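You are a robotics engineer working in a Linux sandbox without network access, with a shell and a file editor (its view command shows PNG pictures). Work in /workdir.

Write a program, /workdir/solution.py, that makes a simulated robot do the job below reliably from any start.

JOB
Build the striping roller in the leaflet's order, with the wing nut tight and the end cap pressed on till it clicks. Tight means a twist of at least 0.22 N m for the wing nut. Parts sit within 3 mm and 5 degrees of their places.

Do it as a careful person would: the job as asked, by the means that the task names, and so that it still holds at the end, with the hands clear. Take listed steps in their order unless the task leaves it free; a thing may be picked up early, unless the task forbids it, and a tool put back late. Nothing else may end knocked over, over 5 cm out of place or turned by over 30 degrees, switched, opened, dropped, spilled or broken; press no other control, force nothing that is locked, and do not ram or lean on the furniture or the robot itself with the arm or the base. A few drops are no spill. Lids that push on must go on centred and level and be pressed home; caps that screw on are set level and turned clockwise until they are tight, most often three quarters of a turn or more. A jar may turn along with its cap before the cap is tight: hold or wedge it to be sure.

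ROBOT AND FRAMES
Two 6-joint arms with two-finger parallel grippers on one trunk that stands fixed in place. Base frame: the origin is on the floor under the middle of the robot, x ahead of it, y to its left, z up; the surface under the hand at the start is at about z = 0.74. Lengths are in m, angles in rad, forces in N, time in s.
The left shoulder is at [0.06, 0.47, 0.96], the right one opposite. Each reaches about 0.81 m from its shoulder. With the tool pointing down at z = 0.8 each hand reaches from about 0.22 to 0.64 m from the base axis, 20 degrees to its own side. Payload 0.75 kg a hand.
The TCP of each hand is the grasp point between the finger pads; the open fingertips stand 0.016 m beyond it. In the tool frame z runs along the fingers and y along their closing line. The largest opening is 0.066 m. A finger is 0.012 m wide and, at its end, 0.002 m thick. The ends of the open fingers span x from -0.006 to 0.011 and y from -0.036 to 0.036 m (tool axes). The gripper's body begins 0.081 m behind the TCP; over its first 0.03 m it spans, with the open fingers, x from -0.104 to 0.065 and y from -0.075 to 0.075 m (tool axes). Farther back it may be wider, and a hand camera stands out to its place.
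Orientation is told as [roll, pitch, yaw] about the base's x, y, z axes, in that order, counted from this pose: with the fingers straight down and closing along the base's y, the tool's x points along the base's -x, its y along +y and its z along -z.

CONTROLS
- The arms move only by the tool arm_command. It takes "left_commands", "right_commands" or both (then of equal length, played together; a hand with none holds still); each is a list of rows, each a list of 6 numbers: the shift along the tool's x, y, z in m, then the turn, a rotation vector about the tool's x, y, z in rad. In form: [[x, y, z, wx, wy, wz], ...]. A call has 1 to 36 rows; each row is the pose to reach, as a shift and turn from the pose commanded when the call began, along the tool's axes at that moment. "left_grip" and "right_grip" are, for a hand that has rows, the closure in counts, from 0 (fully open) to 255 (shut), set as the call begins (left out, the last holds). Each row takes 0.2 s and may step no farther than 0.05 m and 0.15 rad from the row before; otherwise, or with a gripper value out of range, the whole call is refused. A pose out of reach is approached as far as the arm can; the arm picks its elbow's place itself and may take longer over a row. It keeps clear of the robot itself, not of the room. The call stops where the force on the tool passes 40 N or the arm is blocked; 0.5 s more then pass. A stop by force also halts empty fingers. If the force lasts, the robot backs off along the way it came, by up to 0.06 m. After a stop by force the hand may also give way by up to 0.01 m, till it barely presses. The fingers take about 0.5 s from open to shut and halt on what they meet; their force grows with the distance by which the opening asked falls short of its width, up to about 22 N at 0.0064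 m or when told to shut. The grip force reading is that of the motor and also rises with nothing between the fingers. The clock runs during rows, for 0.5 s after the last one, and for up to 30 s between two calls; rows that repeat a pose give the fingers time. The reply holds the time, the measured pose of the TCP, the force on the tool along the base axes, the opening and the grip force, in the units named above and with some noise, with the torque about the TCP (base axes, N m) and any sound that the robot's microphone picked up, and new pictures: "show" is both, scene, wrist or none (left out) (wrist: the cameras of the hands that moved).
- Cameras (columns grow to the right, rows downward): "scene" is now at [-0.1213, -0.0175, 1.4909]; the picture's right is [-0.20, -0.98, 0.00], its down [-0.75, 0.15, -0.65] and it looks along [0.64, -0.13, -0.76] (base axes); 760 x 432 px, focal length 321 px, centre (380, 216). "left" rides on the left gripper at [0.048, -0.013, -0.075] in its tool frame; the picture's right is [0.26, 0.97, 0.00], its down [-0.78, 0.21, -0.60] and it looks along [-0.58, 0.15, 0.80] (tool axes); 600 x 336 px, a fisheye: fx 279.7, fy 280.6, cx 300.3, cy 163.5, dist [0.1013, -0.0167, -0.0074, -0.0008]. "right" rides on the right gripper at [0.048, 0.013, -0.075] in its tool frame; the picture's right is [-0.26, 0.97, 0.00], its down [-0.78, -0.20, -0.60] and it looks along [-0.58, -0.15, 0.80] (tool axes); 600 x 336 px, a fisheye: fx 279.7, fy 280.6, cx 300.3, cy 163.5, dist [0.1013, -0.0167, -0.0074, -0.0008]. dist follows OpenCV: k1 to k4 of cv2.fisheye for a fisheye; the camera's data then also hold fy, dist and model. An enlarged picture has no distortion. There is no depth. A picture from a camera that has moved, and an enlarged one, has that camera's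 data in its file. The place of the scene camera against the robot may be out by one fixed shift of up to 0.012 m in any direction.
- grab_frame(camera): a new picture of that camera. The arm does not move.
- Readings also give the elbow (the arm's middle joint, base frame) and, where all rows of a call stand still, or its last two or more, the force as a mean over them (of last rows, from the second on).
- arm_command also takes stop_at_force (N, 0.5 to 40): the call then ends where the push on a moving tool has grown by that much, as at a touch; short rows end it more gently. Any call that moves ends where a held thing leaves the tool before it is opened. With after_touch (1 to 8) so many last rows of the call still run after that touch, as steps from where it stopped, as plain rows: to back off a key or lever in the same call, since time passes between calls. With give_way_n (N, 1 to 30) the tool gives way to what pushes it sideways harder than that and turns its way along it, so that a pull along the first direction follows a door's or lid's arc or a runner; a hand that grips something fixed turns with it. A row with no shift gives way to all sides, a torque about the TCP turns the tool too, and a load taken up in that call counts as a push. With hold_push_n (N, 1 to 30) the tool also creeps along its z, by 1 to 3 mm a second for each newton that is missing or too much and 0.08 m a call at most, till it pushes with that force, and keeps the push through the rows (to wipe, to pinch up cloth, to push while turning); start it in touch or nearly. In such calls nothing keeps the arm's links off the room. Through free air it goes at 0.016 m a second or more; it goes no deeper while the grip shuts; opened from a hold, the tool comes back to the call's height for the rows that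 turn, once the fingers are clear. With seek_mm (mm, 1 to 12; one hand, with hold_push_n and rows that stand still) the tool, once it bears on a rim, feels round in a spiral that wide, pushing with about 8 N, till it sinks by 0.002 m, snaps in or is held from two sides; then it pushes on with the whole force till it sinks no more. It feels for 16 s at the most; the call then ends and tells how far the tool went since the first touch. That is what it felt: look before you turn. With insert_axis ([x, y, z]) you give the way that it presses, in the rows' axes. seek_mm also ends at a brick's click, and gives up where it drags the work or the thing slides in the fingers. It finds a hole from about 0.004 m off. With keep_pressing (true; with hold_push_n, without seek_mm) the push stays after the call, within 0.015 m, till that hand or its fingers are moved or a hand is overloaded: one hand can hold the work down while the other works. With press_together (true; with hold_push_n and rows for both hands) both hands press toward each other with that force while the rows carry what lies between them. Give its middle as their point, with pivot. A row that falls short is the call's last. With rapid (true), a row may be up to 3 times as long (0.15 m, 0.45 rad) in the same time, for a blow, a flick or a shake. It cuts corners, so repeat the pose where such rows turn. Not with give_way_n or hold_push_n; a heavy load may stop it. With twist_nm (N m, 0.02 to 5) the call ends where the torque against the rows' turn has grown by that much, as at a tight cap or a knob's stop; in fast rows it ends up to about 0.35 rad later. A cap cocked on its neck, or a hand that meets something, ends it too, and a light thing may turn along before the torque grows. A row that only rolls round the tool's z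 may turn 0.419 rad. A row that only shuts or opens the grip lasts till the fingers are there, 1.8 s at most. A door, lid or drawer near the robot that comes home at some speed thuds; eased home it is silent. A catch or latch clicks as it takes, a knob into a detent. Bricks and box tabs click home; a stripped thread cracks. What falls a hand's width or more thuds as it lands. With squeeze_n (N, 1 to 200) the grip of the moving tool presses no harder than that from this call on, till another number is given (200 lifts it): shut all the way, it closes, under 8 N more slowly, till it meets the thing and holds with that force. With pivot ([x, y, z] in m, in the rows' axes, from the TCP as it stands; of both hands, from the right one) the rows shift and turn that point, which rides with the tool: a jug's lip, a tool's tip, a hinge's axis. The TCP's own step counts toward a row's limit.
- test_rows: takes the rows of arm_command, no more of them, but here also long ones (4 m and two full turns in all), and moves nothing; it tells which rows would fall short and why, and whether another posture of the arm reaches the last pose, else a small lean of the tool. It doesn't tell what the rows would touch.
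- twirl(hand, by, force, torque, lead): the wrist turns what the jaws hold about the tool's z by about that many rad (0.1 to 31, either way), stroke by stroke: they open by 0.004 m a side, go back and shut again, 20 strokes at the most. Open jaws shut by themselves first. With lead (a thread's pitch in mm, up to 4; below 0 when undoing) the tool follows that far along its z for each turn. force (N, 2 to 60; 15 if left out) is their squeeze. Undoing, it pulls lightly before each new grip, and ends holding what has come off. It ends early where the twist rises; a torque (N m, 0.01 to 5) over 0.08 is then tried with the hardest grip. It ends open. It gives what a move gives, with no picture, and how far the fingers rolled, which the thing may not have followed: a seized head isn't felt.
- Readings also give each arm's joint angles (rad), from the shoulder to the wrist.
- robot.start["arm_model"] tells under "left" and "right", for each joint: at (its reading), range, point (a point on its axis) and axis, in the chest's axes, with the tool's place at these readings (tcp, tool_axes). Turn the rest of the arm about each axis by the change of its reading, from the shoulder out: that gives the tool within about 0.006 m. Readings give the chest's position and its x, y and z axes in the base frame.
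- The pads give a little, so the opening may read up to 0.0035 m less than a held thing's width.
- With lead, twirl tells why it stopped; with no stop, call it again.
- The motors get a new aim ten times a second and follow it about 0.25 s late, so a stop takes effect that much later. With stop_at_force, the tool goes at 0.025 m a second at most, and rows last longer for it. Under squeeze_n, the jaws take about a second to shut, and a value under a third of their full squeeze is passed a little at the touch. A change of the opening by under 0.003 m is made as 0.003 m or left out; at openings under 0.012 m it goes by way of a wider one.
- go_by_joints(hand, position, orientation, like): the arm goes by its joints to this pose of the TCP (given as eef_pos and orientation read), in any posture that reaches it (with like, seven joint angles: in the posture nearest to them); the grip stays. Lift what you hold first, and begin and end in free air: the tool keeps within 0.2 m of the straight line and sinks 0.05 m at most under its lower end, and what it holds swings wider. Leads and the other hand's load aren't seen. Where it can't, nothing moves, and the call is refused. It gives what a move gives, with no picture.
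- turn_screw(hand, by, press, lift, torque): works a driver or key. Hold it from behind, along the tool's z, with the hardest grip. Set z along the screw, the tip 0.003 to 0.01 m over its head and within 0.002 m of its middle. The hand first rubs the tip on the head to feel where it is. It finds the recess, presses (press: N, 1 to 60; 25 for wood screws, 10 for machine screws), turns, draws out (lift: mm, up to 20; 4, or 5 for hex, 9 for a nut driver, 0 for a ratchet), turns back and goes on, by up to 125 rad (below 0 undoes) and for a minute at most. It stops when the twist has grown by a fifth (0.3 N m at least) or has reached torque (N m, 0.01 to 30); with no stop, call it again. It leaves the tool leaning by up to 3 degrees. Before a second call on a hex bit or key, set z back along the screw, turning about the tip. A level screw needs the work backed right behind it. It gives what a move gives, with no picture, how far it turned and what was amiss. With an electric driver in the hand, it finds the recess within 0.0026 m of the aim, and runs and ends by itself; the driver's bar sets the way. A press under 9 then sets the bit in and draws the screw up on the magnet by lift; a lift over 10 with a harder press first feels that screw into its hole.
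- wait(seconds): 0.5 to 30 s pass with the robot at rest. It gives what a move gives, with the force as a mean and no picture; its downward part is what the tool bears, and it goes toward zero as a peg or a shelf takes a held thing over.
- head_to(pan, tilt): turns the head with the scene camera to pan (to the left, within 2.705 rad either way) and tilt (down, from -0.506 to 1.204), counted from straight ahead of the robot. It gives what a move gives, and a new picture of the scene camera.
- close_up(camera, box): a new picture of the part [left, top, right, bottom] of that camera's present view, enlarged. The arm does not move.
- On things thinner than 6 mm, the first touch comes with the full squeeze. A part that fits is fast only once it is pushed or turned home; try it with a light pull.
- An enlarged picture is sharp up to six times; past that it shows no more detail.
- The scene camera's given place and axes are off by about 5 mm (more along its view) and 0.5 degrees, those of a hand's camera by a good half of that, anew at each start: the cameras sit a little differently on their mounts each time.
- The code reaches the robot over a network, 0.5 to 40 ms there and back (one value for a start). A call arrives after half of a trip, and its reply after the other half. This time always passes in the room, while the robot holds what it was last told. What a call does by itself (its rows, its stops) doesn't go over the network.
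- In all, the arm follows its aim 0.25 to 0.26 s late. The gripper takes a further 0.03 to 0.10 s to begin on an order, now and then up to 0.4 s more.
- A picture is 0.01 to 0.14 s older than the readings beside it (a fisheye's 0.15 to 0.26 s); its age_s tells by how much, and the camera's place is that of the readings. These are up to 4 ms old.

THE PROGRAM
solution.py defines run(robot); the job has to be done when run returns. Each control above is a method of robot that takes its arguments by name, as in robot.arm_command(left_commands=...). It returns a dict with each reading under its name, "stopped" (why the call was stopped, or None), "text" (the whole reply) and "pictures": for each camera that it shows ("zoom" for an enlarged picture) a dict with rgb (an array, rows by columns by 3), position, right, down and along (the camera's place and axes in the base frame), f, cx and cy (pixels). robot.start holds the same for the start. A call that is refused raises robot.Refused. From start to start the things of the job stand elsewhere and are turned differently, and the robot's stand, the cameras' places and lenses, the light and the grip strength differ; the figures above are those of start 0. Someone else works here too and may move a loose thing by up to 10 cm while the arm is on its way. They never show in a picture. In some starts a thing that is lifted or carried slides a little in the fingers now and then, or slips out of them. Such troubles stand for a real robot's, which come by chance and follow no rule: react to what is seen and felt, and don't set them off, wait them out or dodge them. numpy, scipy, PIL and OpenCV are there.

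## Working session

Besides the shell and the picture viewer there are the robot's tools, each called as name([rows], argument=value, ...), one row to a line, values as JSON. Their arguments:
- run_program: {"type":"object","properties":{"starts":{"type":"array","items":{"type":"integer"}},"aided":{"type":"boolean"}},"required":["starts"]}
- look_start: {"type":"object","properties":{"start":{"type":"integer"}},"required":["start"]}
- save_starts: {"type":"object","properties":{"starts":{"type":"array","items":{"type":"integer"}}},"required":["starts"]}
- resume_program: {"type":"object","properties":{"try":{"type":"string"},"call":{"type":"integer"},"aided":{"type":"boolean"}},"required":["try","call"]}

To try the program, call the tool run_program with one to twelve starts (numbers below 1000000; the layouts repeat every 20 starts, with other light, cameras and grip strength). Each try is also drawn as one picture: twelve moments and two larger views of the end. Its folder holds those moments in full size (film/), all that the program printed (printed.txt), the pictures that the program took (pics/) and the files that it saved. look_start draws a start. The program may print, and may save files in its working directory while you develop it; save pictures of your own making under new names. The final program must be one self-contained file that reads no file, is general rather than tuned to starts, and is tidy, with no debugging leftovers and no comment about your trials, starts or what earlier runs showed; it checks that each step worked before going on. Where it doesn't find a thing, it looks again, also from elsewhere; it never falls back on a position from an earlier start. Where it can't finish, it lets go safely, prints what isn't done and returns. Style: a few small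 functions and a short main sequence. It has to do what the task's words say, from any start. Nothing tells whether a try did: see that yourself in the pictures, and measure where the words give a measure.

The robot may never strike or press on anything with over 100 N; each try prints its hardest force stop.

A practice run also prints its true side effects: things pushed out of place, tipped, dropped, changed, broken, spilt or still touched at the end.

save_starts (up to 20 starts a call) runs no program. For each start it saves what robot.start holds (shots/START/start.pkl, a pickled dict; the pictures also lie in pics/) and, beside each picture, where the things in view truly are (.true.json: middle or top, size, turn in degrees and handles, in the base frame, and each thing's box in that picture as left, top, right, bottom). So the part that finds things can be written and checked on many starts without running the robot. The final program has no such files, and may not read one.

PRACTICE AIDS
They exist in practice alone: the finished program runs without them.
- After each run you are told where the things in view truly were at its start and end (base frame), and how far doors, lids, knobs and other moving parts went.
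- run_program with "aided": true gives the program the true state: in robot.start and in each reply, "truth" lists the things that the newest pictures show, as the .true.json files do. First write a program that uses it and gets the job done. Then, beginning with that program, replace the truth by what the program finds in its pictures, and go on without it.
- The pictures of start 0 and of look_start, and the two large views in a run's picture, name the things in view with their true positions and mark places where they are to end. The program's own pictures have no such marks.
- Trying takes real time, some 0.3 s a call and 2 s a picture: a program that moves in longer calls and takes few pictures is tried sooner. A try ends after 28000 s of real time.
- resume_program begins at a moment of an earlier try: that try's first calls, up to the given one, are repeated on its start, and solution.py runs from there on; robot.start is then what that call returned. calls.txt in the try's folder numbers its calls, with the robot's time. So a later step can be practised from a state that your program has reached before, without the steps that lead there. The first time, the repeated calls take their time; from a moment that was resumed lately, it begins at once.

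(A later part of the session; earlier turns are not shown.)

```bash
cd /workdir; cat src/e_hand.py src/f_fetch.py
```

```text
# ----------------------------------------------------------------------------------------- hands

class Hand(Arm):
    """An arm with its camera. All places are as this arm's own readings and pictures give them."""

    def __init__(self, robot, side):
        super().__init__(robot, side)
        self.camera = robot.start["pictures"][side]
        self.mount = (self.camera["position"] - self.at) @ self.axes
        self.lens = np.array([self.camera[key] for key in ("right", "down", "along")]) @ self.axes
        self.corner = np.array([0.005, 0, 0.016])  # the middle between the fingers' lower corners, in tool axes
        self.home = self.shoulder + [0.36, -0.03 * np.sign(self.shoulder[1]), 0.04]
        self.axle = None  # the fit of the axle's tip
        self.load = None  # the fit of the held part, in tool axes
        self.post = None  # from where it watches the axle
        self.source = None  # where the held part was taken: place, tilt and roll

    @property
    def tip(self):
        return self.at + self.axes @ self.corner

    @property
    def held(self):
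        return Fit(self.load.score, self.at + self.axes @ self.load.at, self.axes @ self.load.axes)

    def hold(self, fit):
        self.load = Fit(fit.score, (fit.at - self.at) @ self.axes, self.axes.T @ fit.axes)

    def travel(self, at, tilt=TILT, roll=0, height=CARRY_Z):
        """Goes up to this height, over and down to this place."""
        attitude = (TILT, 0) if self.load is None else (self.tilt, self.roll)
        if self.at[2] < height - 0.015:
            self.line(np.r_[self.at[:2], height], *attitude, step=0.04)
        if at[2] < height:
            self.line(np.r_[at[:2], height], *attitude, step=0.045)
        self.line(at, tilt, roll, step=0.04)

    def park(self):
        if np.linalg.norm(self.goal - self.home) > 0.001:
            self.travel(self.home)

    def view(self, at, half):
        """An enlarged picture that shows at least half around this place."""
        x, y, z = sight = self.lens @ ((at - self.at) @ self.axes - self.mount)
        camera, size = self.camera, np.array(self.camera["rgb"].shape[1::-1])
        angle = np.arctan2(np.hypot(x, y), z)
        angle *= np.polyval(np.r_[camera["dist"][::-1], 1], angle ** 2)
        middle = np.array([camera["cx"], camera["cy"]]) + camera["f"] * angle * unit(np.array([x, y]))
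        reach = np.clip(camera["f"] * half / np.linalg.norm(sight), 50, size[1] / 2)
        middle = np.clip(middle, reach, size - reach)
        box = np.r_[middle - reach, middle + reach].tolist()
        return View(self.robot.close_up(camera=self.side, box=box)["pictures"]["zoom"])

    def find(self, name, guess, within, deep=None, **options):
        """Looks for a part near this fit."""
        view = self.view(guess.at + 0.005 * UP, 1.3 * span_of(name) + within + 0.004)
        return view.locate(PARTS[name].shape, guess.at, guess.axes, within, deep, **options)

    def find_fingers(self):
        """Measures where the open fingers end, against the camera; tells whether they were seen."""
        view = self.view(self.tip, 0.05)
        steps = np.arange(-0.009, 0.0091, 0.001)
        places = self.tip + np.stack(np.meshgrid(steps, steps, steps), axis=-1).reshape(-1, 3) @ self.axes.T
        fit = view.best(FINGERS, places, [self.axes], stiffness=0.3)
        if fit.score > 0.55:
            self.corner = (fit.at - self.at) @ self.axes
        return fit.score > 0.55

    def in_fingers(self, points):
        """Whether points, in the held part's axes, lie in one of the fingers."""
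        x, y, z = np.moveaxis(self.load.at + points @ self.load.axes.T - self.corner, -1, 0)
        y = np.abs(y) - self.width / 2
        return (z < 0.001) & (x < 0.001 - 0.09 * z) & (x > 0.38 * z - 0.011) & (y > -0.001) & (y < 0.003 - 0.65 * z)

    def attitude(self, direction, wanted):
        """The tilt and roll that turn a direction, which rides with the tool, to the wanted one."""
        spin, out = np.degrees(np.cross(direction, wanted)), self.outward(self.at)
        return self.tilt - spin @ np.cross(UP, out), self.roll + spin @ out / np.sin(np.radians(self.tilt))

    def bring(self, point, target, attitude=None):
        """Brings a point that rides with the tool to the target."""
        tilt, roll = attitude or (self.tilt, self.roll)
        self.line(target - aim(self.azimuth(target), tilt, roll) @ ((point - self.at) @ self.axes), tilt, roll)

    def grips(self, name):
        return -0.004 < self.width - 2 * PARTS[name].radius < 0.002


def first_look(hand, thing, tilt):
    """Hovers over a thing that the scene camera has named, and finds it with the hand's camera."""
    hand.travel(thing.at + 0.075 * UP - 0.085 * np.sin(np.radians(tilt)) * hand.outward(thing.at), tilt)
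    spins = range(0, 180, 15) if thing.name == "wing nut" else (0,)
    fit = hand.find(thing.name, Fit(0, thing.at, np.eye(3)), 0.042, 0.03, leans=(-0.07, 0, 0.07), spins=spins)
    if fit.score < 0.55 or fit.axes[2, 2] < 0.96:
        raise Missing(f"the {thing.name} was not found", thing)
    return fit


def pick(hand, thing, tilt=TILT):
    """Takes a part, low on its sides; returns how far it lay from where the scene camera had it."""
    fit = first_look(hand, thing, tilt)
    shift, lean = fit.at - thing.at, np.radians(tilt)
    if tilt == STEEP:
        hand.line(hand.at, tilt, wrap(hand.azimuth(fit.at) - heading(fit.axes[:, 0])), grip=110)
    lift = max(0.003 if tilt == STEEP else 0.0015, thing.height / 2 - 0.005, 0.004 * (thing.name == "end cap"))

    def grasp():
        return fit.at + lift * fit.axes[:, 2] + 0.005 * np.cos(2 * lean) * hand.axes[:, 0]

    for gap, within in ((0.035, 0.015), (0.014, 0.008), (0, 0.008)):
        level = hand.attitude(hand.axes @ [-np.sin(lean), 0, -np.cos(lean)], fit.axes[:, 2])
        hand.bring(hand.tip, grasp() + gap * fit.axes[:, 2], level if gap and tilt != STEEP else None)
        closer = hand.find(thing.name, fit, within)
        if closer.score > 0.55:
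            fit = closer
        elif gap and closer.score < 0.42:
            raise Hitch(f"the {thing.name} was moved")
    for _ in range(2):
        if np.abs(grasp() - hand.tip).max() > 0.0012:
            hand.nudge(0.7 * (grasp() - hand.tip))
    hand.grip(SHUT)
    hand.hold(fit)
    hand.source = hand.at, hand.tilt, hand.roll
    if not hand.grips(thing.name):
        raise Hitch(f"the grip on the {thing.name} is wrong")
    hand.line(hand.at + 0.05 * UP)
    check_load(hand, thing.name)
    return shift


def check_load(hand, name):
    """Looks how the part lies in the fingers."""
    for within, lean in ((0.004, 0.05), (0.012, 0.2)):
        if hand.grips(name):
            fit = hand.find(name, hand.held, within, leans=(-lean, 0, lean))
            if fit.score > 0.5:
                return hand.hold(fit)
    raise Hitch(f"the {name} has slipped")


def put(hand, at, tilt, roll, height=CARRY_Z):
    """Lowers the held part until the board bears it, near this place of the TCP, and lets go."""
    hand.travel(at + 0.02 * UP, tilt, roll, height)
    for _ in range(12):
        hand.nudge(-0.004 * UP)
        if hand.at[2] - hand.goal[2] > 0.004:
            break
    hand.line(hand.at)
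    hand.grip(OPEN)
    hand.load = None
    hand.line(hand.at + 0.07 * UP)


def back_off(hand):
    """Rises and draws back from wherever the hand is, and knows its commanded pose again."""
    hand.send([(hand.sent[0] + height * UP, hand.sent[1]) for height in (0.015, 0.03, 0.045)])
    at = hand.at - 0.03 * hand.outward(hand.at) + 0.03 * UP
    hand.jump_to(np.r_[at[:2], np.clip(at[2], BOARD_Z + 0.1, CARRY_Z + 0.02)], hand.tilt)


def recover(hand):
    """Gets clear after a hitch, and puts back what is still held."""
    if hand.load is None or hand.width < 0.002 or hand.at[2] < hand.source[0][2] + 0.006:
        hand.load = None
        hand.grip(OPEN)
    if np.linalg.norm(hand.at - hand.home) > 0.02:
        back_off(hand)
    if hand.load is not None:
        put(hand, *hand.source)
    hand.park()


# -------------------------------------------------------------------------------- fetching parts

class Bench:
    """The two hands and what is known of the work."""

    def __init__(self, robot):
        self.robot, self.head = robot, None
        self.left, self.right = self.hands = Hand(robot, "left"), Hand(robot, "right")
        self.frame = []  # its pieces, as the scene camera has them
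        self.spots = []  # places that surely lie on the board
        self.misses = []  # things that the scene camera named and no hand found
        self.bare = AXLE_LENGTH  # how much of the axle is still free

    def views(self):
        """Pictures of the board with the hands out of the way, from one head pose after the other."""
        for hand in self.hands:
            hand.park()
        height, width = self.robot.start["pictures"]["scene"]["rgb"].shape[:2]
        for pose in HEAD_POSES:
            if pose != self.head:
                self.robot.head_to(pan=pose[0], tilt=pose[1])
                self.head = pose
            box = [0.25 * width, 0.25 * height, 0.75 * width, 0.75 * height]
            yield View(self.robot.close_up(camera="scene", box=box)["pictures"]["zoom"])


def room(hand, at, obstacles):
    """How far the fingers and the leaning gripper stay from the obstacles when they grip here."""
    at, out = at[:2], hand.outward(at)[:2]
    jaw, gaps = 0.036 * np.array([-out[1], out[0]]), []
    for thing in obstacles:
        gaps.append(distance_to(thing.at[:2], at - jaw, at + jaw) - thing.radius - 0.008)
        if thing.height > 0.02:
            body = at - max(0, 0.115 - thing.height) * out, at - (0.09 + thing.height) * out
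            gaps.append(distance_to(thing.at[:2], *body) - thing.radius - min(0.06, 0.03 + thing.height / 3))
    return min(gaps)


def free_spot(bench, obstacles, left_reach=0.64):
    """A clear place on the board at which both hands can grip."""
    def merit(at):
        clear = min(np.linalg.norm(at - thing.at) - thing.radius - 0.025 for thing in obstacles)
        beyond = max(0, bench.left.distance(at) - left_reach, bench.right.distance(at) - 0.65)
        gaps = [room(hand, at, obstacles) for hand in bench.hands]
        return min(0.03, clear, *gaps) - 2 * beyond - 0.02 * abs(bench.right.distance(at) - 0.58)

    return max(bench.spots, key=merit)


def find_axle(hand, guess, stands):
    """Closes in on the axle's tip over these stands, each given as how far short of it and over it."""
    fit, within, leans = Fit(0, guess, np.eye(3)), 0.045, np.arange(-0.15, 0.16, 0.03)
    for short, over in stands:
        for aside in (0, 0.01, -0.01, 0.02):
            hand.post = fit.at - short * hand.outward(guess) + (over + aside) * UP
            hand.travel(hand.post, height=0)
            view = hand.view(fit.at - 0.02 * UP, within + 0.025)
            found, sure = view.locate_axle(fit.at, fit.axes, within, leans, 0.06)
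            if found.score > (0.55 if sure else 0.7 if aside == 0.02 else 1):
                break
        else:
            raise Hitch("the axle was not found")
        fit, within, leans = found, 0.02, (-0.03, 0, 0.03)
    hand.axle = fit


def prepare(bench):
    """Finds the frame and the board; then each hand finds its own fingers and the axle."""
    for hand in bench.hands:
        hand.jump_to(hand.home)
    for view in bench.views():
        bench.frame = find_frame(view)
        things = [thing for thing in find_parts(view, bench.frame) if thing.score > 0.66]
        if bench.frame and len(things) > 5:
            break
    else:
        raise Hitch("the frame and the parts were not found")
    hull = cv2.convexHull(np.float32([thing.at[:2] for thing in things + bench.frame[:1]]))
    bench.spots = [np.r_[at, BOARD_Z] for at in PLAN[::6, ::6].reshape(-1, 2)
                   if cv2.pointPolygonTest(hull, tuple(at), False) >= 0]
    spot = free_spot(bench, things + bench.frame)
    for hand, stands in zip(bench.hands, ([(0.15, 0.02), (0.15, 0.04)], [(0.14, 0.02), (0.07, 0.02), (0.02, 0.02)])):
        for reach in (0.52, 0.49, 0.55, 0.46):
            hand.travel(spot + (reach - hand.distance(spot)) * hand.outward(spot) + 0.125 * UP, tilt=0)
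            if hand.find_fingers():
                break
        else:
            raise Hitch(f"the {hand.side} camera did not find its fingers")
        hand.line(np.r_[hand.at[:2], CARRY_Z], TILT)
        find_axle(hand, bench.frame[0].at + AXLE_HEIGHT * UP, stands)
        hand.park()


def choose(bench, name, favoured):
    """The part of this name that is best to take, the hand for it, and what else stands on the board."""
    options = []
    for view in bench.views():
        things = find_parts(view, bench.frame)
        for thing in (thing for thing in things if thing.name == name):
            others = [other for other in things if other.score > 0.5 and not overlap(thing, other)] + bench.frame
            doubt = 8 * max(0, 0.72 - thing.score) + 4 * sum(overlap(thing, miss) for miss in bench.misses)
            for hand in bench.hands:
                reach = hand.distance(thing.at)
                effort = (hand is not favoured) + 1.5 * (reach > 0.69) + 1.5 * (room(hand, thing.at, others) < 0)
                if reach < 0.73:
                    options.append((doubt + effort + reach / 2, doubt, thing, hand, others))
        if any(option[1] < 1 for option in options):
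            break
    if not options:
        raise Hitch(f"no {name} was seen within reach")
    return min(options, key=lambda option: option[0])[2:]


def pass_on(bench, hand, thing, others, shift):
    """Sets the held part down where both hands reach it; from a steep grip, with the wings along the right arm."""
    spot, roll = free_spot(bench, others, 0.56 if thing.name == "wing nut" else 0.64), hand.roll
    if hand.tilt == STEEP:
        wings = heading(hand.held.axes[:, 0]) + hand.azimuth(spot) - hand.azimuth(hand.at)
        roll = wrap(roll + wings - bench.right.azimuth(spot) - 8)
    low = all(room(hand, at, bench.frame) > 0.01 for at in np.linspace(thing.at, spot, 12))
    at = spot + shift - aim(hand.azimuth(spot), hand.tilt, roll) @ hand.load.at
    put(hand, at, hand.tilt, roll, at[2] + 0.05 if low else CARRY_Z)


def fetch(bench, name):
    """Gets a part of this name into the right hand; the wing nut is first laid so that its hub can be gripped."""
    ready = name != "wing nut"
    for _ in range(4):
        thing, hand, others = choose(bench, name, bench.right if ready else bench.left)
        steep = name == "wing nut" and hand is bench.left and hand.distance(thing.at) < 0.575
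        shift = pick(hand, thing, STEEP if steep else TILT)
        if ready and hand is bench.right:
            return
        pass_on(bench, hand, thing, others, shift)
        ready = ready or steep
    raise Hitch(f"the {name} did not get into the right hand's reach")
```

```bash
cd /workdir; cat src/g_mount.py src/h_nut.py src/i_run.py; cat dev/trace.py
```

```text
# -------------------------------------------------------------------------------- work at the axle

def watch(left, length, tilt=TILT):
    """Looks from the left hand's post at this length of the axle's top; returns the view and the tip."""
    left.travel(left.post, tilt, height=0)
    view = left.view(left.axle.at - length / 2 * UP, 0.035 + 0.4 * length)
    fit = view.locate(rod(length), left.axle.at, left.axle.axes, 0.012, 0.002, stiffness=STIFF)
    at = view.eye + unit(fit.at - view.eye) * np.linalg.norm(left.axle.at - view.eye)
    return view, fit._replace(at=at) if fit.score > 0.55 else left.axle


def rod_under(view, axle, held, part, bare):
    """Moves the axle sideways in the view onto what shows of it under the held part; also gives that side."""
    def in_part(points):
        x, y, z = np.moveaxis((axle.at + points @ axle.axes.T - held.at) @ held.axes, -1, 0)
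        return (np.hypot(x, y) < part.radius + 0.001) & (z > -0.001) & (z < part.height + 0.001)

    shape = view.uncovered(rod(bare, with_tip=False), axle.at, axle.axes, in_part)
    if len(shape.points) < 8:
        raise Hitch("the axle is hidden")
    fit = view.locate(shape, axle.at, axle.axes, 0.005, 0.001, stiffness=STIFF if bare > 0.04 else 0.15)
    side = unit(np.cross(fit.axes[:, 2], axle.at - view.eye))
    return fit._replace(at=axle.at + (fit.at - axle.at) @ side * side), side


def gauge(bench, name):
    """By both hands' cameras: the way across to the axle, the gap over its tip, and the lean of the held part."""
    left, right, part = bench.left, bench.right, PARTS[name]
    view = right.view(right.held.at - 0.005 * UP, max(1.3 * span_of(name) + 0.008, 0.03))
    held = view.locate(part.shape, right.held.at, right.held.axes, 0.002)
    if held.score < 0.5 or not right.grips(name):
        check_load(right, name)
        held = right.held
    right.hold(held)
    axle, side = rod_under(view, right.axle, held, part, bench.bare)
    up = axle.axes[:, 2]
    to_left = turn(np.cross(up, left.axle.axes[:, 2]))
    view = left.view(left.axle.at + 0.003 * UP, 0.042)
    at, axes = left.axle.at + to_left @ (held.at - axle.at), to_left @ held.axes
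    held2 = view.locate(view.uncovered(part.shape, at, axes, right.in_fingers), at, axes, 0.006, 0.003, (-0.04, 0, 0.04))
    axle2, side2 = rod_under(view, left.axle, held2, part, bench.bare)
    if min(axle.score, held2.score, axle2.score) < 0.25:
        raise Hitch(f"the {name} and the axle cannot be made out")
    rise2 = unit(np.cross(side2, axle2.at - view.eye))
    way, way2 = axle.at - held.at, axle2.at - held2.at
    way = np.linalg.solve([side, side2 @ to_left, rise2 @ to_left], [way @ side, way2 @ side2, way2 @ rise2])
    leans = [(up - held.axes[:, 2]) @ side, (axle2.axes - held2.axes)[:, 2] @ side2, 0]
    right.axle = axle._replace(at=held.at + way)
    return way - way @ up * up, -way @ up, np.linalg.solve([side, side2 @ to_left, up], leans)


def thread(bench, name):
    """Lines the held part up over the axle and lowers it, again and again until it is seen to be on."""
    hand = bench.right
    hand.travel(hand.axle.at + 0.05 * UP, hand.tilt, hand.roll)
    check_load(hand, name)
    bench.left.axle = watch(bench.left, min(bench.bare, 0.05))[1]
    hand.bring(hand.held.at, hand.axle.at + 0.014 * UP, hand.attitude(hand.held.axes[:, 2], hand.axle.axes[:, 2]))
    for _ in range(18):
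        across, gap, lean = gauge(bench, name)
        up = hand.axle.axes[:, 2]
        if gap < (-0.0012 if name == "end cap" else -0.003) and np.linalg.norm(across) < 0.002:
            return
        if gap > 0.007 and np.linalg.norm(lean) > 0.025:
            hand.bring(hand.held.at, hand.held.at + across + (0.009 - gap) * up, hand.attitude(up, unit(up + lean)))
        else:
            hand.settle(hand.at + across + (0.0042 - gap) * up)
            if 0.0005 < gap < 0.008 and np.linalg.norm(across) < 0.003:
                hand.nudge(-0.012 * up, step=0.003, planar=True)
    raise Hitch(f"the {name} did not go onto the axle")


def press_home(hand):
    """Presses the held cap straight down, harder and harder, until it clicks."""
    for force in range(5, 41, 5):
        if "click" in hand.push(-force * hand.axle.axes[:, 2]):
            hand.line(hand.at, planar=True)
            return
    hand.line(hand.at, planar=True)
    raise Hitch("the end cap did not click")


def let_go(hand):
    hand.grip(OPEN)
    hand.load = None
    hand.line(hand.at - 0.04 * hand.outward(hand.at) + 0.06 * UP)


def depth_on_axle(bench, name):
    """How far under the axle's tip the foot of a part of this name is seen, or None."""
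    part, steep = PARTS[name], bench.bare > 0.06
    view, axle = watch(bench.left, bench.bare - part.height * steep, 20 if steep else TILT)
    axle = axle if steep else bench.left.axle
    up = axle.axes[:, 2]
    side = unit(np.cross(up, axle.at - view.eye))
    places = np.array([axle.at - depth * up + aside * side for aside in np.arange(-0.005, 0.0051, 0.001)
                       for depth in np.arange(0, bench.bare + 0.008, 0.001)])
    spins = range(0, 180, 10) if name == "wing nut" else (0,)
    fit = view.best(part.shape, places, [axle.axes @ turn(np.radians(spin) * UP) for spin in spins], STIFF)
    sight = unit(np.cross(side, fit.at - view.eye))
    return (axle.at - view.eye) @ sight / (up @ sight) if fit.score > 0.45 else None


def mount(bench, name):
    """Puts one part on the axle, with new tries after a hitch, until it is seen there."""
    trouble = f"the {name} is not seen on the axle"
    for _ in range(6):
        try:
            fetch(bench, name)
            thread(bench, name)
            if name == "end cap":
                press_home(bench.right)
            else:
                bench.right.nudge((-0.006 if name == "wing nut" else -0.01) * bench.right.axle.axes[:, 2], step=0.004)
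            let_go(bench.right)
        except Hitch as hitch:
            trouble = hitch.args[0]
            bench.misses += hitch.args[1:] if isinstance(hitch, Missing) else ()
            for hand in bench.hands:
                recover(hand)
        if depth_on_axle(bench, name) is not None:
            bench.bare -= PARTS[name].height
            bench.misses.clear()
            return
    raise Hitch(trouble)


# ---------------------------------------------------------------------------------- the wing nut
# The hand cannot stand over the axle, so it turns the nut in strokes, swinging round it while it
# leans. Yaw and wings are angles from the arm's own direction, and a stroke lowers both.

SWING = 33  # as far as the arm can yaw, either way
TWIST = 0.3  # N m beyond the arm's own friction; 0.22 counts as tight


def axes_at(hand, at):
    up = hand.axle.axes[:, 2]
    side = unit(np.cross(up, hand.outward(at)))
    return np.c_[np.cross(side, up), side, up]


def stance(hand, at, yaw, q):
    """Joint angles that set the fingertips on both sides of this point of the axle."""
    axes = axes_at(hand, at) @ aim(yaw, TILT)
    return hand.linkage.inverse(at - axes @ hand.corner, axes, q, upright=False)


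def sweep(hand, track, start, end, **options):
    """Swings from yaw to yaw, with the fingertips at the places that track gives for each."""
    path = [hand.q]
    for yaw in np.linspace(start, end, int(abs(end - start) / 8) + 2)[1:]:
        path.append(stance(hand, track(yaw), yaw, path[-1]))
    hand.play(path[1:], **options)


def see_nut(hand, at, within):
    """The place of the nut's foot, the angle of its wings, and its gap to the end disc."""
    axes, shape, disc = axes_at(hand, at), PARTS["wing nut"].shape, PARTS["end disc"]
    turns = [axes @ turn(np.radians(spin) * UP) for spin in range(0, 180, 5)]
    for least, within, layers in ((0.6, within, 3), (0.52, within + 0.004, 7)):
        view = hand.view(at + 0.004 * UP, 0.03 + within)
        places = view.lattice(at, within, within, layers)
        fits = sorted((view.search(shape, places, turns[i:i + 6], keep=1)[0] for i in range(0, 36, 6)), key=score_of)
        nut = max((view.refine(shape, fit, [STIFF, STIFF, FREE]) for fit in fits[-layers:]), key=score_of)
        if nut.score > least:
            up = nut.axes[:, 2]
            under = view.best(disc.shape, nut.at - np.arange(0.006, 0.02, 0.0005)[:, None] * up, [nut.axes], STIFF)
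            return nut.at, wrap(heading(nut.axes[:, 0] @ axes)), (nut.at - under.at) @ up - disc.height
    raise Hitch("the wing nut is not seen on the axle")


def yaw_to_grip(wings):
    """The yaw that starts the longest stroke, with the fingers either on the hub or on the wings' tips."""
    grips = ((wings, 19, 43), (wrap(wings + 90), 5, 12))
    return max(min(SWING, angle + ahead) for angle, ahead, behind in grips if angle - behind < SWING)


def learn_track(hand):
    """Where the nut's foot seems to be at each yaw, as the factors of a parabola."""
    up = hand.axle.axes[:, 2]
    hand.travel(hand.axle.at + 0.045 * UP)
    hand.bring(hand.tip, hand.axle.at + 0.005 * up)
    middle = see_nut(hand, hand.axle.at - 0.022 * up, 0.01)[0]
    yaws, places = [0, -SWING, SWING], []
    for start, end in zip([0] + yaws, yaws):
        sweep(hand, lambda yaw: middle + 0.016 * up, start, end)
        places.append(see_nut(hand, middle, 0.009)[0])
    return np.polyfit(yaws, places, 2)


def turn_nut(hand):
    """Turns the nut stroke by stroke until it stands on the disc and has twice borne the twist."""
    up, curve, lift = hand.axle.axes[:, 2], learn_track(hand), 0.006

    def foot(yaw):
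        return np.array([yaw ** 2, yaw, 1]) @ curve

    def track(yaw):
        return foot(yaw) + lift * up

    yaw, goal, twists, firm = SWING, SWING, [], 0
    for _ in range(75):
        sweep(hand, track, yaw, goal, grip=OPEN, pause=4 * (hand.width < 0.06))
        at, wings, gap = see_nut(hand, foot(goal), 0.004)
        curve[2] += (at - foot(goal)) * [0.3, 0.3, 1]
        low = 0.004 - (hand.tip - at) @ up
        yaw, goal, lift = goal, yaw_to_grip(wings), np.clip(lift + 0.5 * low, 0.002, 0.01)
        if not -8 < yaw - goal < 6 or abs(low) > 0.003:
            continue
        try:
            sweep(hand, track, yaw, -SWING, grip=SHUT, pause=4, twist_nm=TWIST + 0.2)
            twists.append(hand.torque @ up)
            tight = twists[-1] - np.percentile(twists + [0.15], 40) > TWIST
            yaw, goal = -SWING, yaw_to_grip(wrap(wings - SWING - yaw))
        except Stop as stop:
            hand.grip(OPEN)
            hand.send([(hand.sent[0] + 0.03 * UP, hand.sent[1])])
            hand.jump(stance(hand, foot(0) + 0.035 * up, 0, hand.q))
            yaw, tight = 0, "torque" in stop.args[0]
        firm += tight and gap < 0.0015
        if firm == 2:
            return
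    raise Hitch("the wing nut did not get tight")


def tighten(bench):
    bench.left.park()
    for last_try in (False, True):
        try:
            return turn_nut(bench.right)
        except Hitch:
            if last_try:
                raise
        finally:
            recover(bench.right)


# --------------------------------------------------------------------------------------- the job

def run(robot):
    bench, steps = Bench(robot), list(LEAFLET)
    try:
        prepare(bench)
        while steps:
            mount(bench, steps[0])
            if steps[0] == "wing nut":
                tighten(bench)
            steps.pop(0)
        print("The roller is built.")
    except Hitch as hitch:
        print(f"Not done: {', '.join(steps)}; {hitch.args[0]}.")
    for hand in bench.hands:
        try:
            recover(hand) if steps else hand.park()
        except Hitch:
            print(f"The {hand.side} hand could not be cleared.")


# ======================= development overlay (not part of the final program)
import pickle, functools, time, builtins, traceback
np.set_printoptions(precision=4, suppress=True, linewidth=200)
LIMIT = [2600]
OUT = open('log.txt', 'w'); FITS = []; RB = []
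def say(*a): builtins.print(*a, file=OUT, flush=True)
NM = {'narrow ring': 'narrow foam ring', 'wide ring': 'wide foam ring'}
class Log:
    def __init__(s, robot):
        s.r = robot; s.start = robot.start; s.Refused = robot.Refused; s.log = []; s.last = dict(robot.start)
    def __getattr__(s, n):
        def f(**k):
            if s.last['clock'] > LIMIT[0]: raise TimeoutError('overlay limit')
            r = getattr(s.r, n)(**k)
            q = {a: b for a, b in r.items() if a != 'pictures'}
            q['pictures'] = {c: {a: b for a, b in p.items() if a != 'rgb'} for c, p in r.get('pictures', {}).items()}
            s.log.append((n, k, q, None)); s.last.update(r)
            if n in ('arm_command', 'go_by_joints'):
                t = [l for l in r['text'].split('\n') if not l.startswith(('left_', 'right_', 'chest', 'head', 'clock')) and 'joints allow' not in l]
                if t or r['stopped']: say('   >>', len(s.log), r['stopped'], t, r['right_contact_force'], r['right_wrist_torque'])
            return r
        return f
def tr(name, near=None):
    T = [t for t in RB[0].last.get('truth', []) if t['name'] == NM.get(name, name)]
    if not T: return ''
    t = min(T, key=lambda t: np.linalg.norm(np.array(t['centre']) - (near if near is not None else [0.605, -0.039, 0.95]))); return t['centre'], t['tilt'], t['yaw']
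def mm(v): return np.round(np.array(v) * 1000, 1).tolist()
def stamp(): return '#%d t%.0f' % (len(RB[0].log), RB[0].last['clock'])
def traced(name, show, owner=None):
    f = getattr(owner, name) if owner else globals()[name]
    def g(*a, **k):
        n = len(FITS)
        try: r = f(*a, **k)
        except Hitch as h:
            say(' ', stamp(), name, 'HITCH', h.args[0], 'fits', n, [round(float(x[2][0]), 2) for x in FITS[n:]][-6:]); raise
        say(' ', stamp(), name, 'f%d' % n, [round(float(x[2][0]), 2) for x in FITS[n:]][:8] if name not in ('pick', 'mount', 'thread') else '', *show(r, *a, **k)); return r
    setattr(owner, name, g) if owner else globals().__setitem__(name, g)
_init, _best = View.__init__, View.best
def init(s, p): _init(s, p); s.n = len(RB[0].log)
def best(s, shape, *a, **k):
    f = _best(s, shape, *a, **k); FITS.append((s.n, shape.edges((s.eye - f.at) @ f.axes)[0], tuple(f))); return f
View.__init__, View.best = init, best
_refine = View.refine
def refine(s, shape, first, stiffness):
    f = _refine(s, shape, first, stiffness)
    if np.ndim(stiffness): FITS.append((s.n, shape.edges((s.eye - f.at) @ f.axes)[0], tuple(f)))
    return f
View.refine = refine
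def B(h): o = h.outward(h.at); return np.array([o, np.cross(UP, o), UP])
traced('find_fingers', lambda r, h: (h.side, mm(h.corner)), Hand)
traced('find_axle', lambda r, h, g, s: (h.side, mm(B(h) @ (h.axle.at - g)), B(h) @ h.axle.axes[:, 2]))
traced('choose', lambda r, b, n, f: (n, r[1].side, r[0].at[:2], round(r[0].score, 2), 'room', mm(room(r[1], r[0].at, r[2])), len(r[2]) - len(b.frame)))
traced('free_spot', lambda r, b, o, *a: (r[:2], [mm(room(h, r, o)) for h in b.hands]))
traced('first_look', lambda r, h, t, tilt: (mm(r.at - t.at), r.axes[:, 2]))
traced('check_load', lambda r, h, n: (h.width, mm(B(h) @ (h.tip - h.held.at)), tr(n, h.at)))
traced('pick', lambda r, h, t, *a: ([round(float(x[2][0]), 2) for x in FITS[-4:-1]],))
traced('put', lambda r, h, at, *a: (mm(h.at - at - 0.07 * UP),))
traced('watch', lambda r, l, *a: (mm(r[1].at - l.axle.at),))
traced('gauge', lambda r, b, n: ('e', mm(B(b.right)[:2] @ r[0]), 'gap', mm(r[1]), 'lean', np.round(np.degrees(B(b.right)[:2] @ r[2]), 1).tolist(), tr(n)))
traced('depth_on_axle', lambda r, b, n: (r and mm(r), mm(b.bare), tr(n)))
traced('see_nut', lambda r, h, at, w: (mm(B(h) @ (r[0] - at)), 'tip', mm(B(h) @ (h.tip - r[0])), 'wings %.0f' % r[1], 'gap', mm(r[2]), tr('wing nut')))
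traced('sweep', lambda r, h, t, a, b, *c, **k: ('%.0f -> %.0f' % (a, b), h.width, RB[0].last['right_contact_force'], RB[0].last['right_wrist_torque']))
traced('push', lambda r, h, f: (np.round(f), h.at, RB[0].last['right_contact_force']), Arm)
traced('recover', lambda r, h: (h.side,))
BENCH = []
def state(b):
    return {h.side: {k: v for k, v in h.__dict__.items() if k not in ('robot', 'camera', 'linkage')} for h in b.hands}, {k: v for k, v in b.__dict__.items() if k not in ('robot', 'left', 'right', 'hands')}
def plain(x):
    if isinstance(x, Fit): return ('Fit', *x)
    if isinstance(x, Thing): return ('Thing', *x)
    if isinstance(x, dict): return {k: plain(v) for k, v in x.items()}
    if isinstance(x, (list, tuple)): return type(x)(plain(v) for v in x)
    return x
POINTS = {}
def checkpoint(label, b):
    POINTS[len(RB[0].log)] = label, pickle.dumps(plain(state(b))); say('POINT', label, stamp())
_mount, _tighten = mount, tighten
def mount(b, name): checkpoint(name, b); _mount(b, name)
def tighten(b): checkpoint('tighten', b); _tighten(b)
_run = run
def run(robot):
    rb = Log(robot); RB.append(rb)
    try: globals().get('main', _run)(rb)
    except Exception: say(traceback.format_exc()); builtins.print(traceback.format_exc()[-600:])
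    finally:
        st = {a: b for a, b in rb.start.items() if a != 'pictures'}
        st['cameras'] = {c: {a: (b.shape if a == 'rgb' else b) for a, b in p.items()} for c, p in rb.start['pictures'].items()}
        pickle.dump((st, rb.log), open('log.pkl', 'wb')); pickle.dump(FITS, open('fits.pkl', 'wb')); pickle.dump(POINTS, open('points.pkl', 'wb'))
```

```bash
cd /workdir; for s in 2 5 7; do echo == $s; grep -A30 "watch" runs/033_start$s/log.txt | cut -c1-220 | head -40; done; grep -rh "heard" runs/*/log.txt runs/*/printed.txt 2>/dev/null | grep -o "heard: [a-z ,]*" | sort | uniq -c
```

```text
== 2
  #47 t71 watch f13 [0.61] [-0.1, -0.1, -0.1]
  #50 t73 gauge f14 [0.68, 0.98, 0.65, 0.79] e [3.2, -2.8] gap 13.5 lean [-4.4, 0.9] ([0.6, -0.039, 0.947], 1, -151.0)
  #53 t75 gauge f18 [0.74, 0.96, 0.8, 0.67] e [0.5, 1.6] gap 9.3 lean [4.1, -0.2] ([0.604, -0.041, 0.944], 3, -150.0)
  #56 t76 gauge f22 [0.74, 0.98, 0.89, 0.72] e [-0.7, -1.7] gap 6.1 lean [-1.2, 0.0] ([0.603, -0.038, 0.941], 1, -150.0)
  #65 t85 gauge f26 [0.71, 0.98, 0.77, 0.44] e [-2.3, 0.1] gap -7.3 lean [-0.8, 0.1] ([0.604, -0.039, 0.928], 0, -150.0)
  #76 t94 gauge f30 [0.73, 0.96, 0.73, 0.64] e [1.4, 0.0] gap 0.5 lean [-4.0, 0.0] ([0.601, -0.041, 0.935], 1, -150.0)
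  #86 t105 gauge f34 [0.73, 0.97, 0.74, 0.74] e [0.6, -2.7] gap 3.5 lean [-2.6, -0.1] ([0.603, -0.039, 0.937], 1, -150.0)
  #95 t112 gauge f38 [0.68, 0.95, 0.56, 0.6] e [-3.4, 1.2] gap 0.3 lean [-0.1, 0.2] ([0.606, -0.041, 0.927], 0, -151.0)
  #110 t122 gauge f42 [0.72, 0.97, 0.88, 0.63] e [0.4, 0.1] gap -6.0 lean [-0.2, -0.0] ([0.602, -0.041, 0.929], 0, -150.0)
  #111 t124 push f46 [] [ 0. -0. -5.] [ 0.6018 -0.041   0.9333] [5.8, 5.5, 6.4]
  #112 t125 push f46 [] [  0.  -1. -10.] [ 0.6015 -0.0407  0.9331] [6.8, 6.4, 9.0]
  #113 t126 push f46 [] [  0.  -1. -15.] [ 0.6011 -0.0401  0.9326] [11.3, 10.5, 12.7]
   >> 114 None ['heard: snap'] [4.2, 3.0, 12.2] [0.33, -0.28, 0.0]
  #114 t128 push f46 [] [  0.  -1. -20.] [ 0.6013 -0.0395  0.9314] [4.2, 3.0, 12.2]
  #115 t129 push f46 [] [  1.  -1. -25.] [ 0.6008 -0.0398  0.9309] [12.7, 11.5, 18.0]
  #116 t130 push f46 [] [  1.  -2. -30.] [ 0.6009 -0.0401  0.9295] [11.1, 10.0, 24.6]
  #117 t132 push f46 [] [  1.  -2. -35.] [ 0.597  -0.0456  0.9078] [3.9, 2.5, 18.4]
   >> 118 stopped in row 4 (right hand): the held thing left the tool; the commanded pose is now the measured one ['stopped in row 4 (right hand): the held thing left the tool; the commanded pose is now the measured one'
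  #118 t133 push HITCH stopped in row 4 (right hand): the held thing left the tool; the commanded pose is now the measured one fits 46 []
  #122 t140 recover f46 [] left
  #127 t149 recover f46 [] right
  #129 t152 watch f46 [0.65] [-2.3, 1.7, -10.5]
  #129 t152 depth_on_axle f46 [0.65, 0.79] 8.6 17.0 ([0.604, -0.039, 0.926], 0, -157.0)
== 5
  #46 t71 watch f13 [0.7] [-0.1, -0.1, -0.1]
  #49 t72 gauge f14 [0.72, 0.88, 0.79, 0.62] e [1.7, 0.5] gap 13.5 lean [-1.6, -0.1] ([0.603, -0.04, 0.948], 3, -152.0)
  #52 t74 gauge f18 [0.7, 0.84, 0.83, 0.59] e [1.5, 0.3] gap 8.0 lean [-0.2, -0.3] ([0.603, -0.04, 0.943], 1, -152.0)
  #60 t85 gauge f22 [0.67, 0.78, 0.76, 0.62] e [-2.9, 0.1] gap -8.5 lean [0.6, -0.2] ([0.605, -0.038, 0.927], 1, -153.0)
  #64 t88 gauge f26 [0.69, 0.72, 0.83, 0.69] e [0.7, -0.1] gap 4.8 lean [-0.3, 0.0] ([0.602, -0.04, 0.939], 1, -153.0)
  #75 t101 gauge f30 [0.65, 0.78, 0.68, 0.67] e [-2.0, 0.4] gap -6.9 lean [0.5, -0.3] ([0.604, -0.039, 0.928], 1, -152.0)
  #82 t109 gauge f34 [0.71, 0.8, 0.81, 0.7] e [2.5, 0.1] gap 3.7 lean [-0.5, -0.1] ([0.602, -0.04, 0.939], 2, -153.0)
  #90 t118 gauge f38 [0.67, 0.8, 0.79, 0.46] e [1.0, 0.1] gap -7.4 lean [-1.6, 0.1] ([0.604, -0.04, 0.928], 1, -153.0)
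  #91 t120 push f42 [] [ 0. -0. -5.] [ 0.6045 -0.0421  0.937 ] [2.9, 2.1, 7.0]
  #92 t121 push f42 [] [  0.  -0. -10.] [ 0.6051 -0.0421  0.937 ] [3.3, 2.4, 11.0]
  #93 t122 push f42 [] [  0.  -0. -15.] [ 0.6051 -0.042   0.9369] [5.1, 4.6, 16.2]
  #94 t124 push f42 [] [  0.  -0. -20.] [ 0.605  -0.0421  0.9367] [5.6, 5.5, 20.5]
   >> 95 None ['heard: snap'] [7.0, 6.4, 23.0] [0.0, 0.11, 0.01]
  #95 t125 push f42 [] [  0.  -0. -25.] [ 0.6047 -0.0421  0.935 ] [7.0, 6.4, 23.0]
  #96 t126 push f42 [] [  0.  -0. -30.] [ 0.6034 -0.0424  0.9313] [4.7, 4.7, 21.4]
  #97 t128 push f42 [] [  0.  -0. -35.] [ 0.5997 -0.0457  0.9115] [4.8, 3.9, 18.7]
  #98 t129 push f42 [] [  0.  -0. -40.] [ 0.5997 -0.0456  0.9114] [4.1, 4.0, 23.4]
  #103 t137 recover f42 [] left
   >> 106 stopped in row 5 (right hand): the held thing left the tool; the commanded pose is now the measured one ['heard: thud', 'stopped in row 5 (right hand): the held thing left the tool; the commanded pose is now th
  #106 t141 put HITCH stopped in row 5 (right hand): the held thing left the tool; the commanded pose is now the measured one fits 42 []
  #106 t141 recover HITCH stopped in row 5 (right hand): the held thing left the tool; the commanded pose is now the measured one fits 42 []
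  #107 t142 recover f42 [] left
  #111 t151 recover f42 [] right
== 7
  #46 t69 watch f14 [0.76] [0.2, 0.3, -0.3]
  #49 t71 gauge f15 [0.68, 0.94, 0.79, 0.9] e [3.9, -1.3] gap 15.0 lean [-2.8, 0.2] ([0.602, -0.04, 0.95], 2, -151.0)
  #52 t72 gauge f19 [0.72, 0.95, 0.85, 0.9] e [0.5, 2.6] gap 8.2 lean [0.7, -0.2] ([0.606, -0.041, 0.943], 0, -152.0)
  #61 t82 gauge f23 [0.68, 0.9, 0.72, 0.94] e [0.6, -0.0] gap 1.3 lean [0.7, -0.2] ([0.605, -0.039, 0.936], 0, -151.0)
  #66 t87 gauge f27 [0.65, 0.89, 0.67, 0.61] e [-1.8, 0.2] gap -7.3 lean [0.4, -0.1] ([0.605, -0.038, 0.927], 0, -151.0)
  #67 t88 push f31 [] [-0.  0. -5.] [ 0.6017 -0.0377  0.9368] [2.2, 1.2, 9.3]
  #68 t90 push f31 [] [ -0.   0. -10.] [ 0.601  -0.0385  0.9364] [4.6, 2.5, 13.7]
  #69 t91 push f31 [] [ -0.   0. -15.] [ 0.601  -0.0378  0.9364] [0.8, 0.9, 17.2]
  #70 t92 push f31 [] [ -0.   0. -20.] [ 0.6    -0.0375  0.9365] [3.5, 2.8, 20.3]
   >> 71 None ['heard: snap'] [5.3, 4.5, 22.7] [-0.11, 0.06, -0.01]
  #71 t94 push f31 [] [ -0.   0. -25.] [ 0.5996 -0.0379  0.9337] [5.3, 4.5, 22.7]
  #72 t95 push f31 [] [ -0.   0. -30.] [ 0.5949 -0.0423  0.9034] [2.6, 0.5, 13.7]
   >> 73 stopped in row 4 (right hand): the held thing left the tool; the commanded pose is now the measured one ['stopped in row 4 (right hand): the held thing left the tool; the commanded pose is now the measured one']
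  #73 t97 push HITCH stopped in row 4 (right hand): the held thing left the tool; the commanded pose is now the measured one fits 31 []
  #77 t103 recover f31 [] left
  #82 t112 recover f31 [] right
  #84 t116 watch f31 [0.69] [-1.8, 2.0, -10.1]
  #84 t116 depth_on_axle f31 [0.69, 0.8] 8.7 17.0 ([0.605, -0.039, 0.926], 0, -156.0)
      4 heard: snap
     14 heard: thud
```

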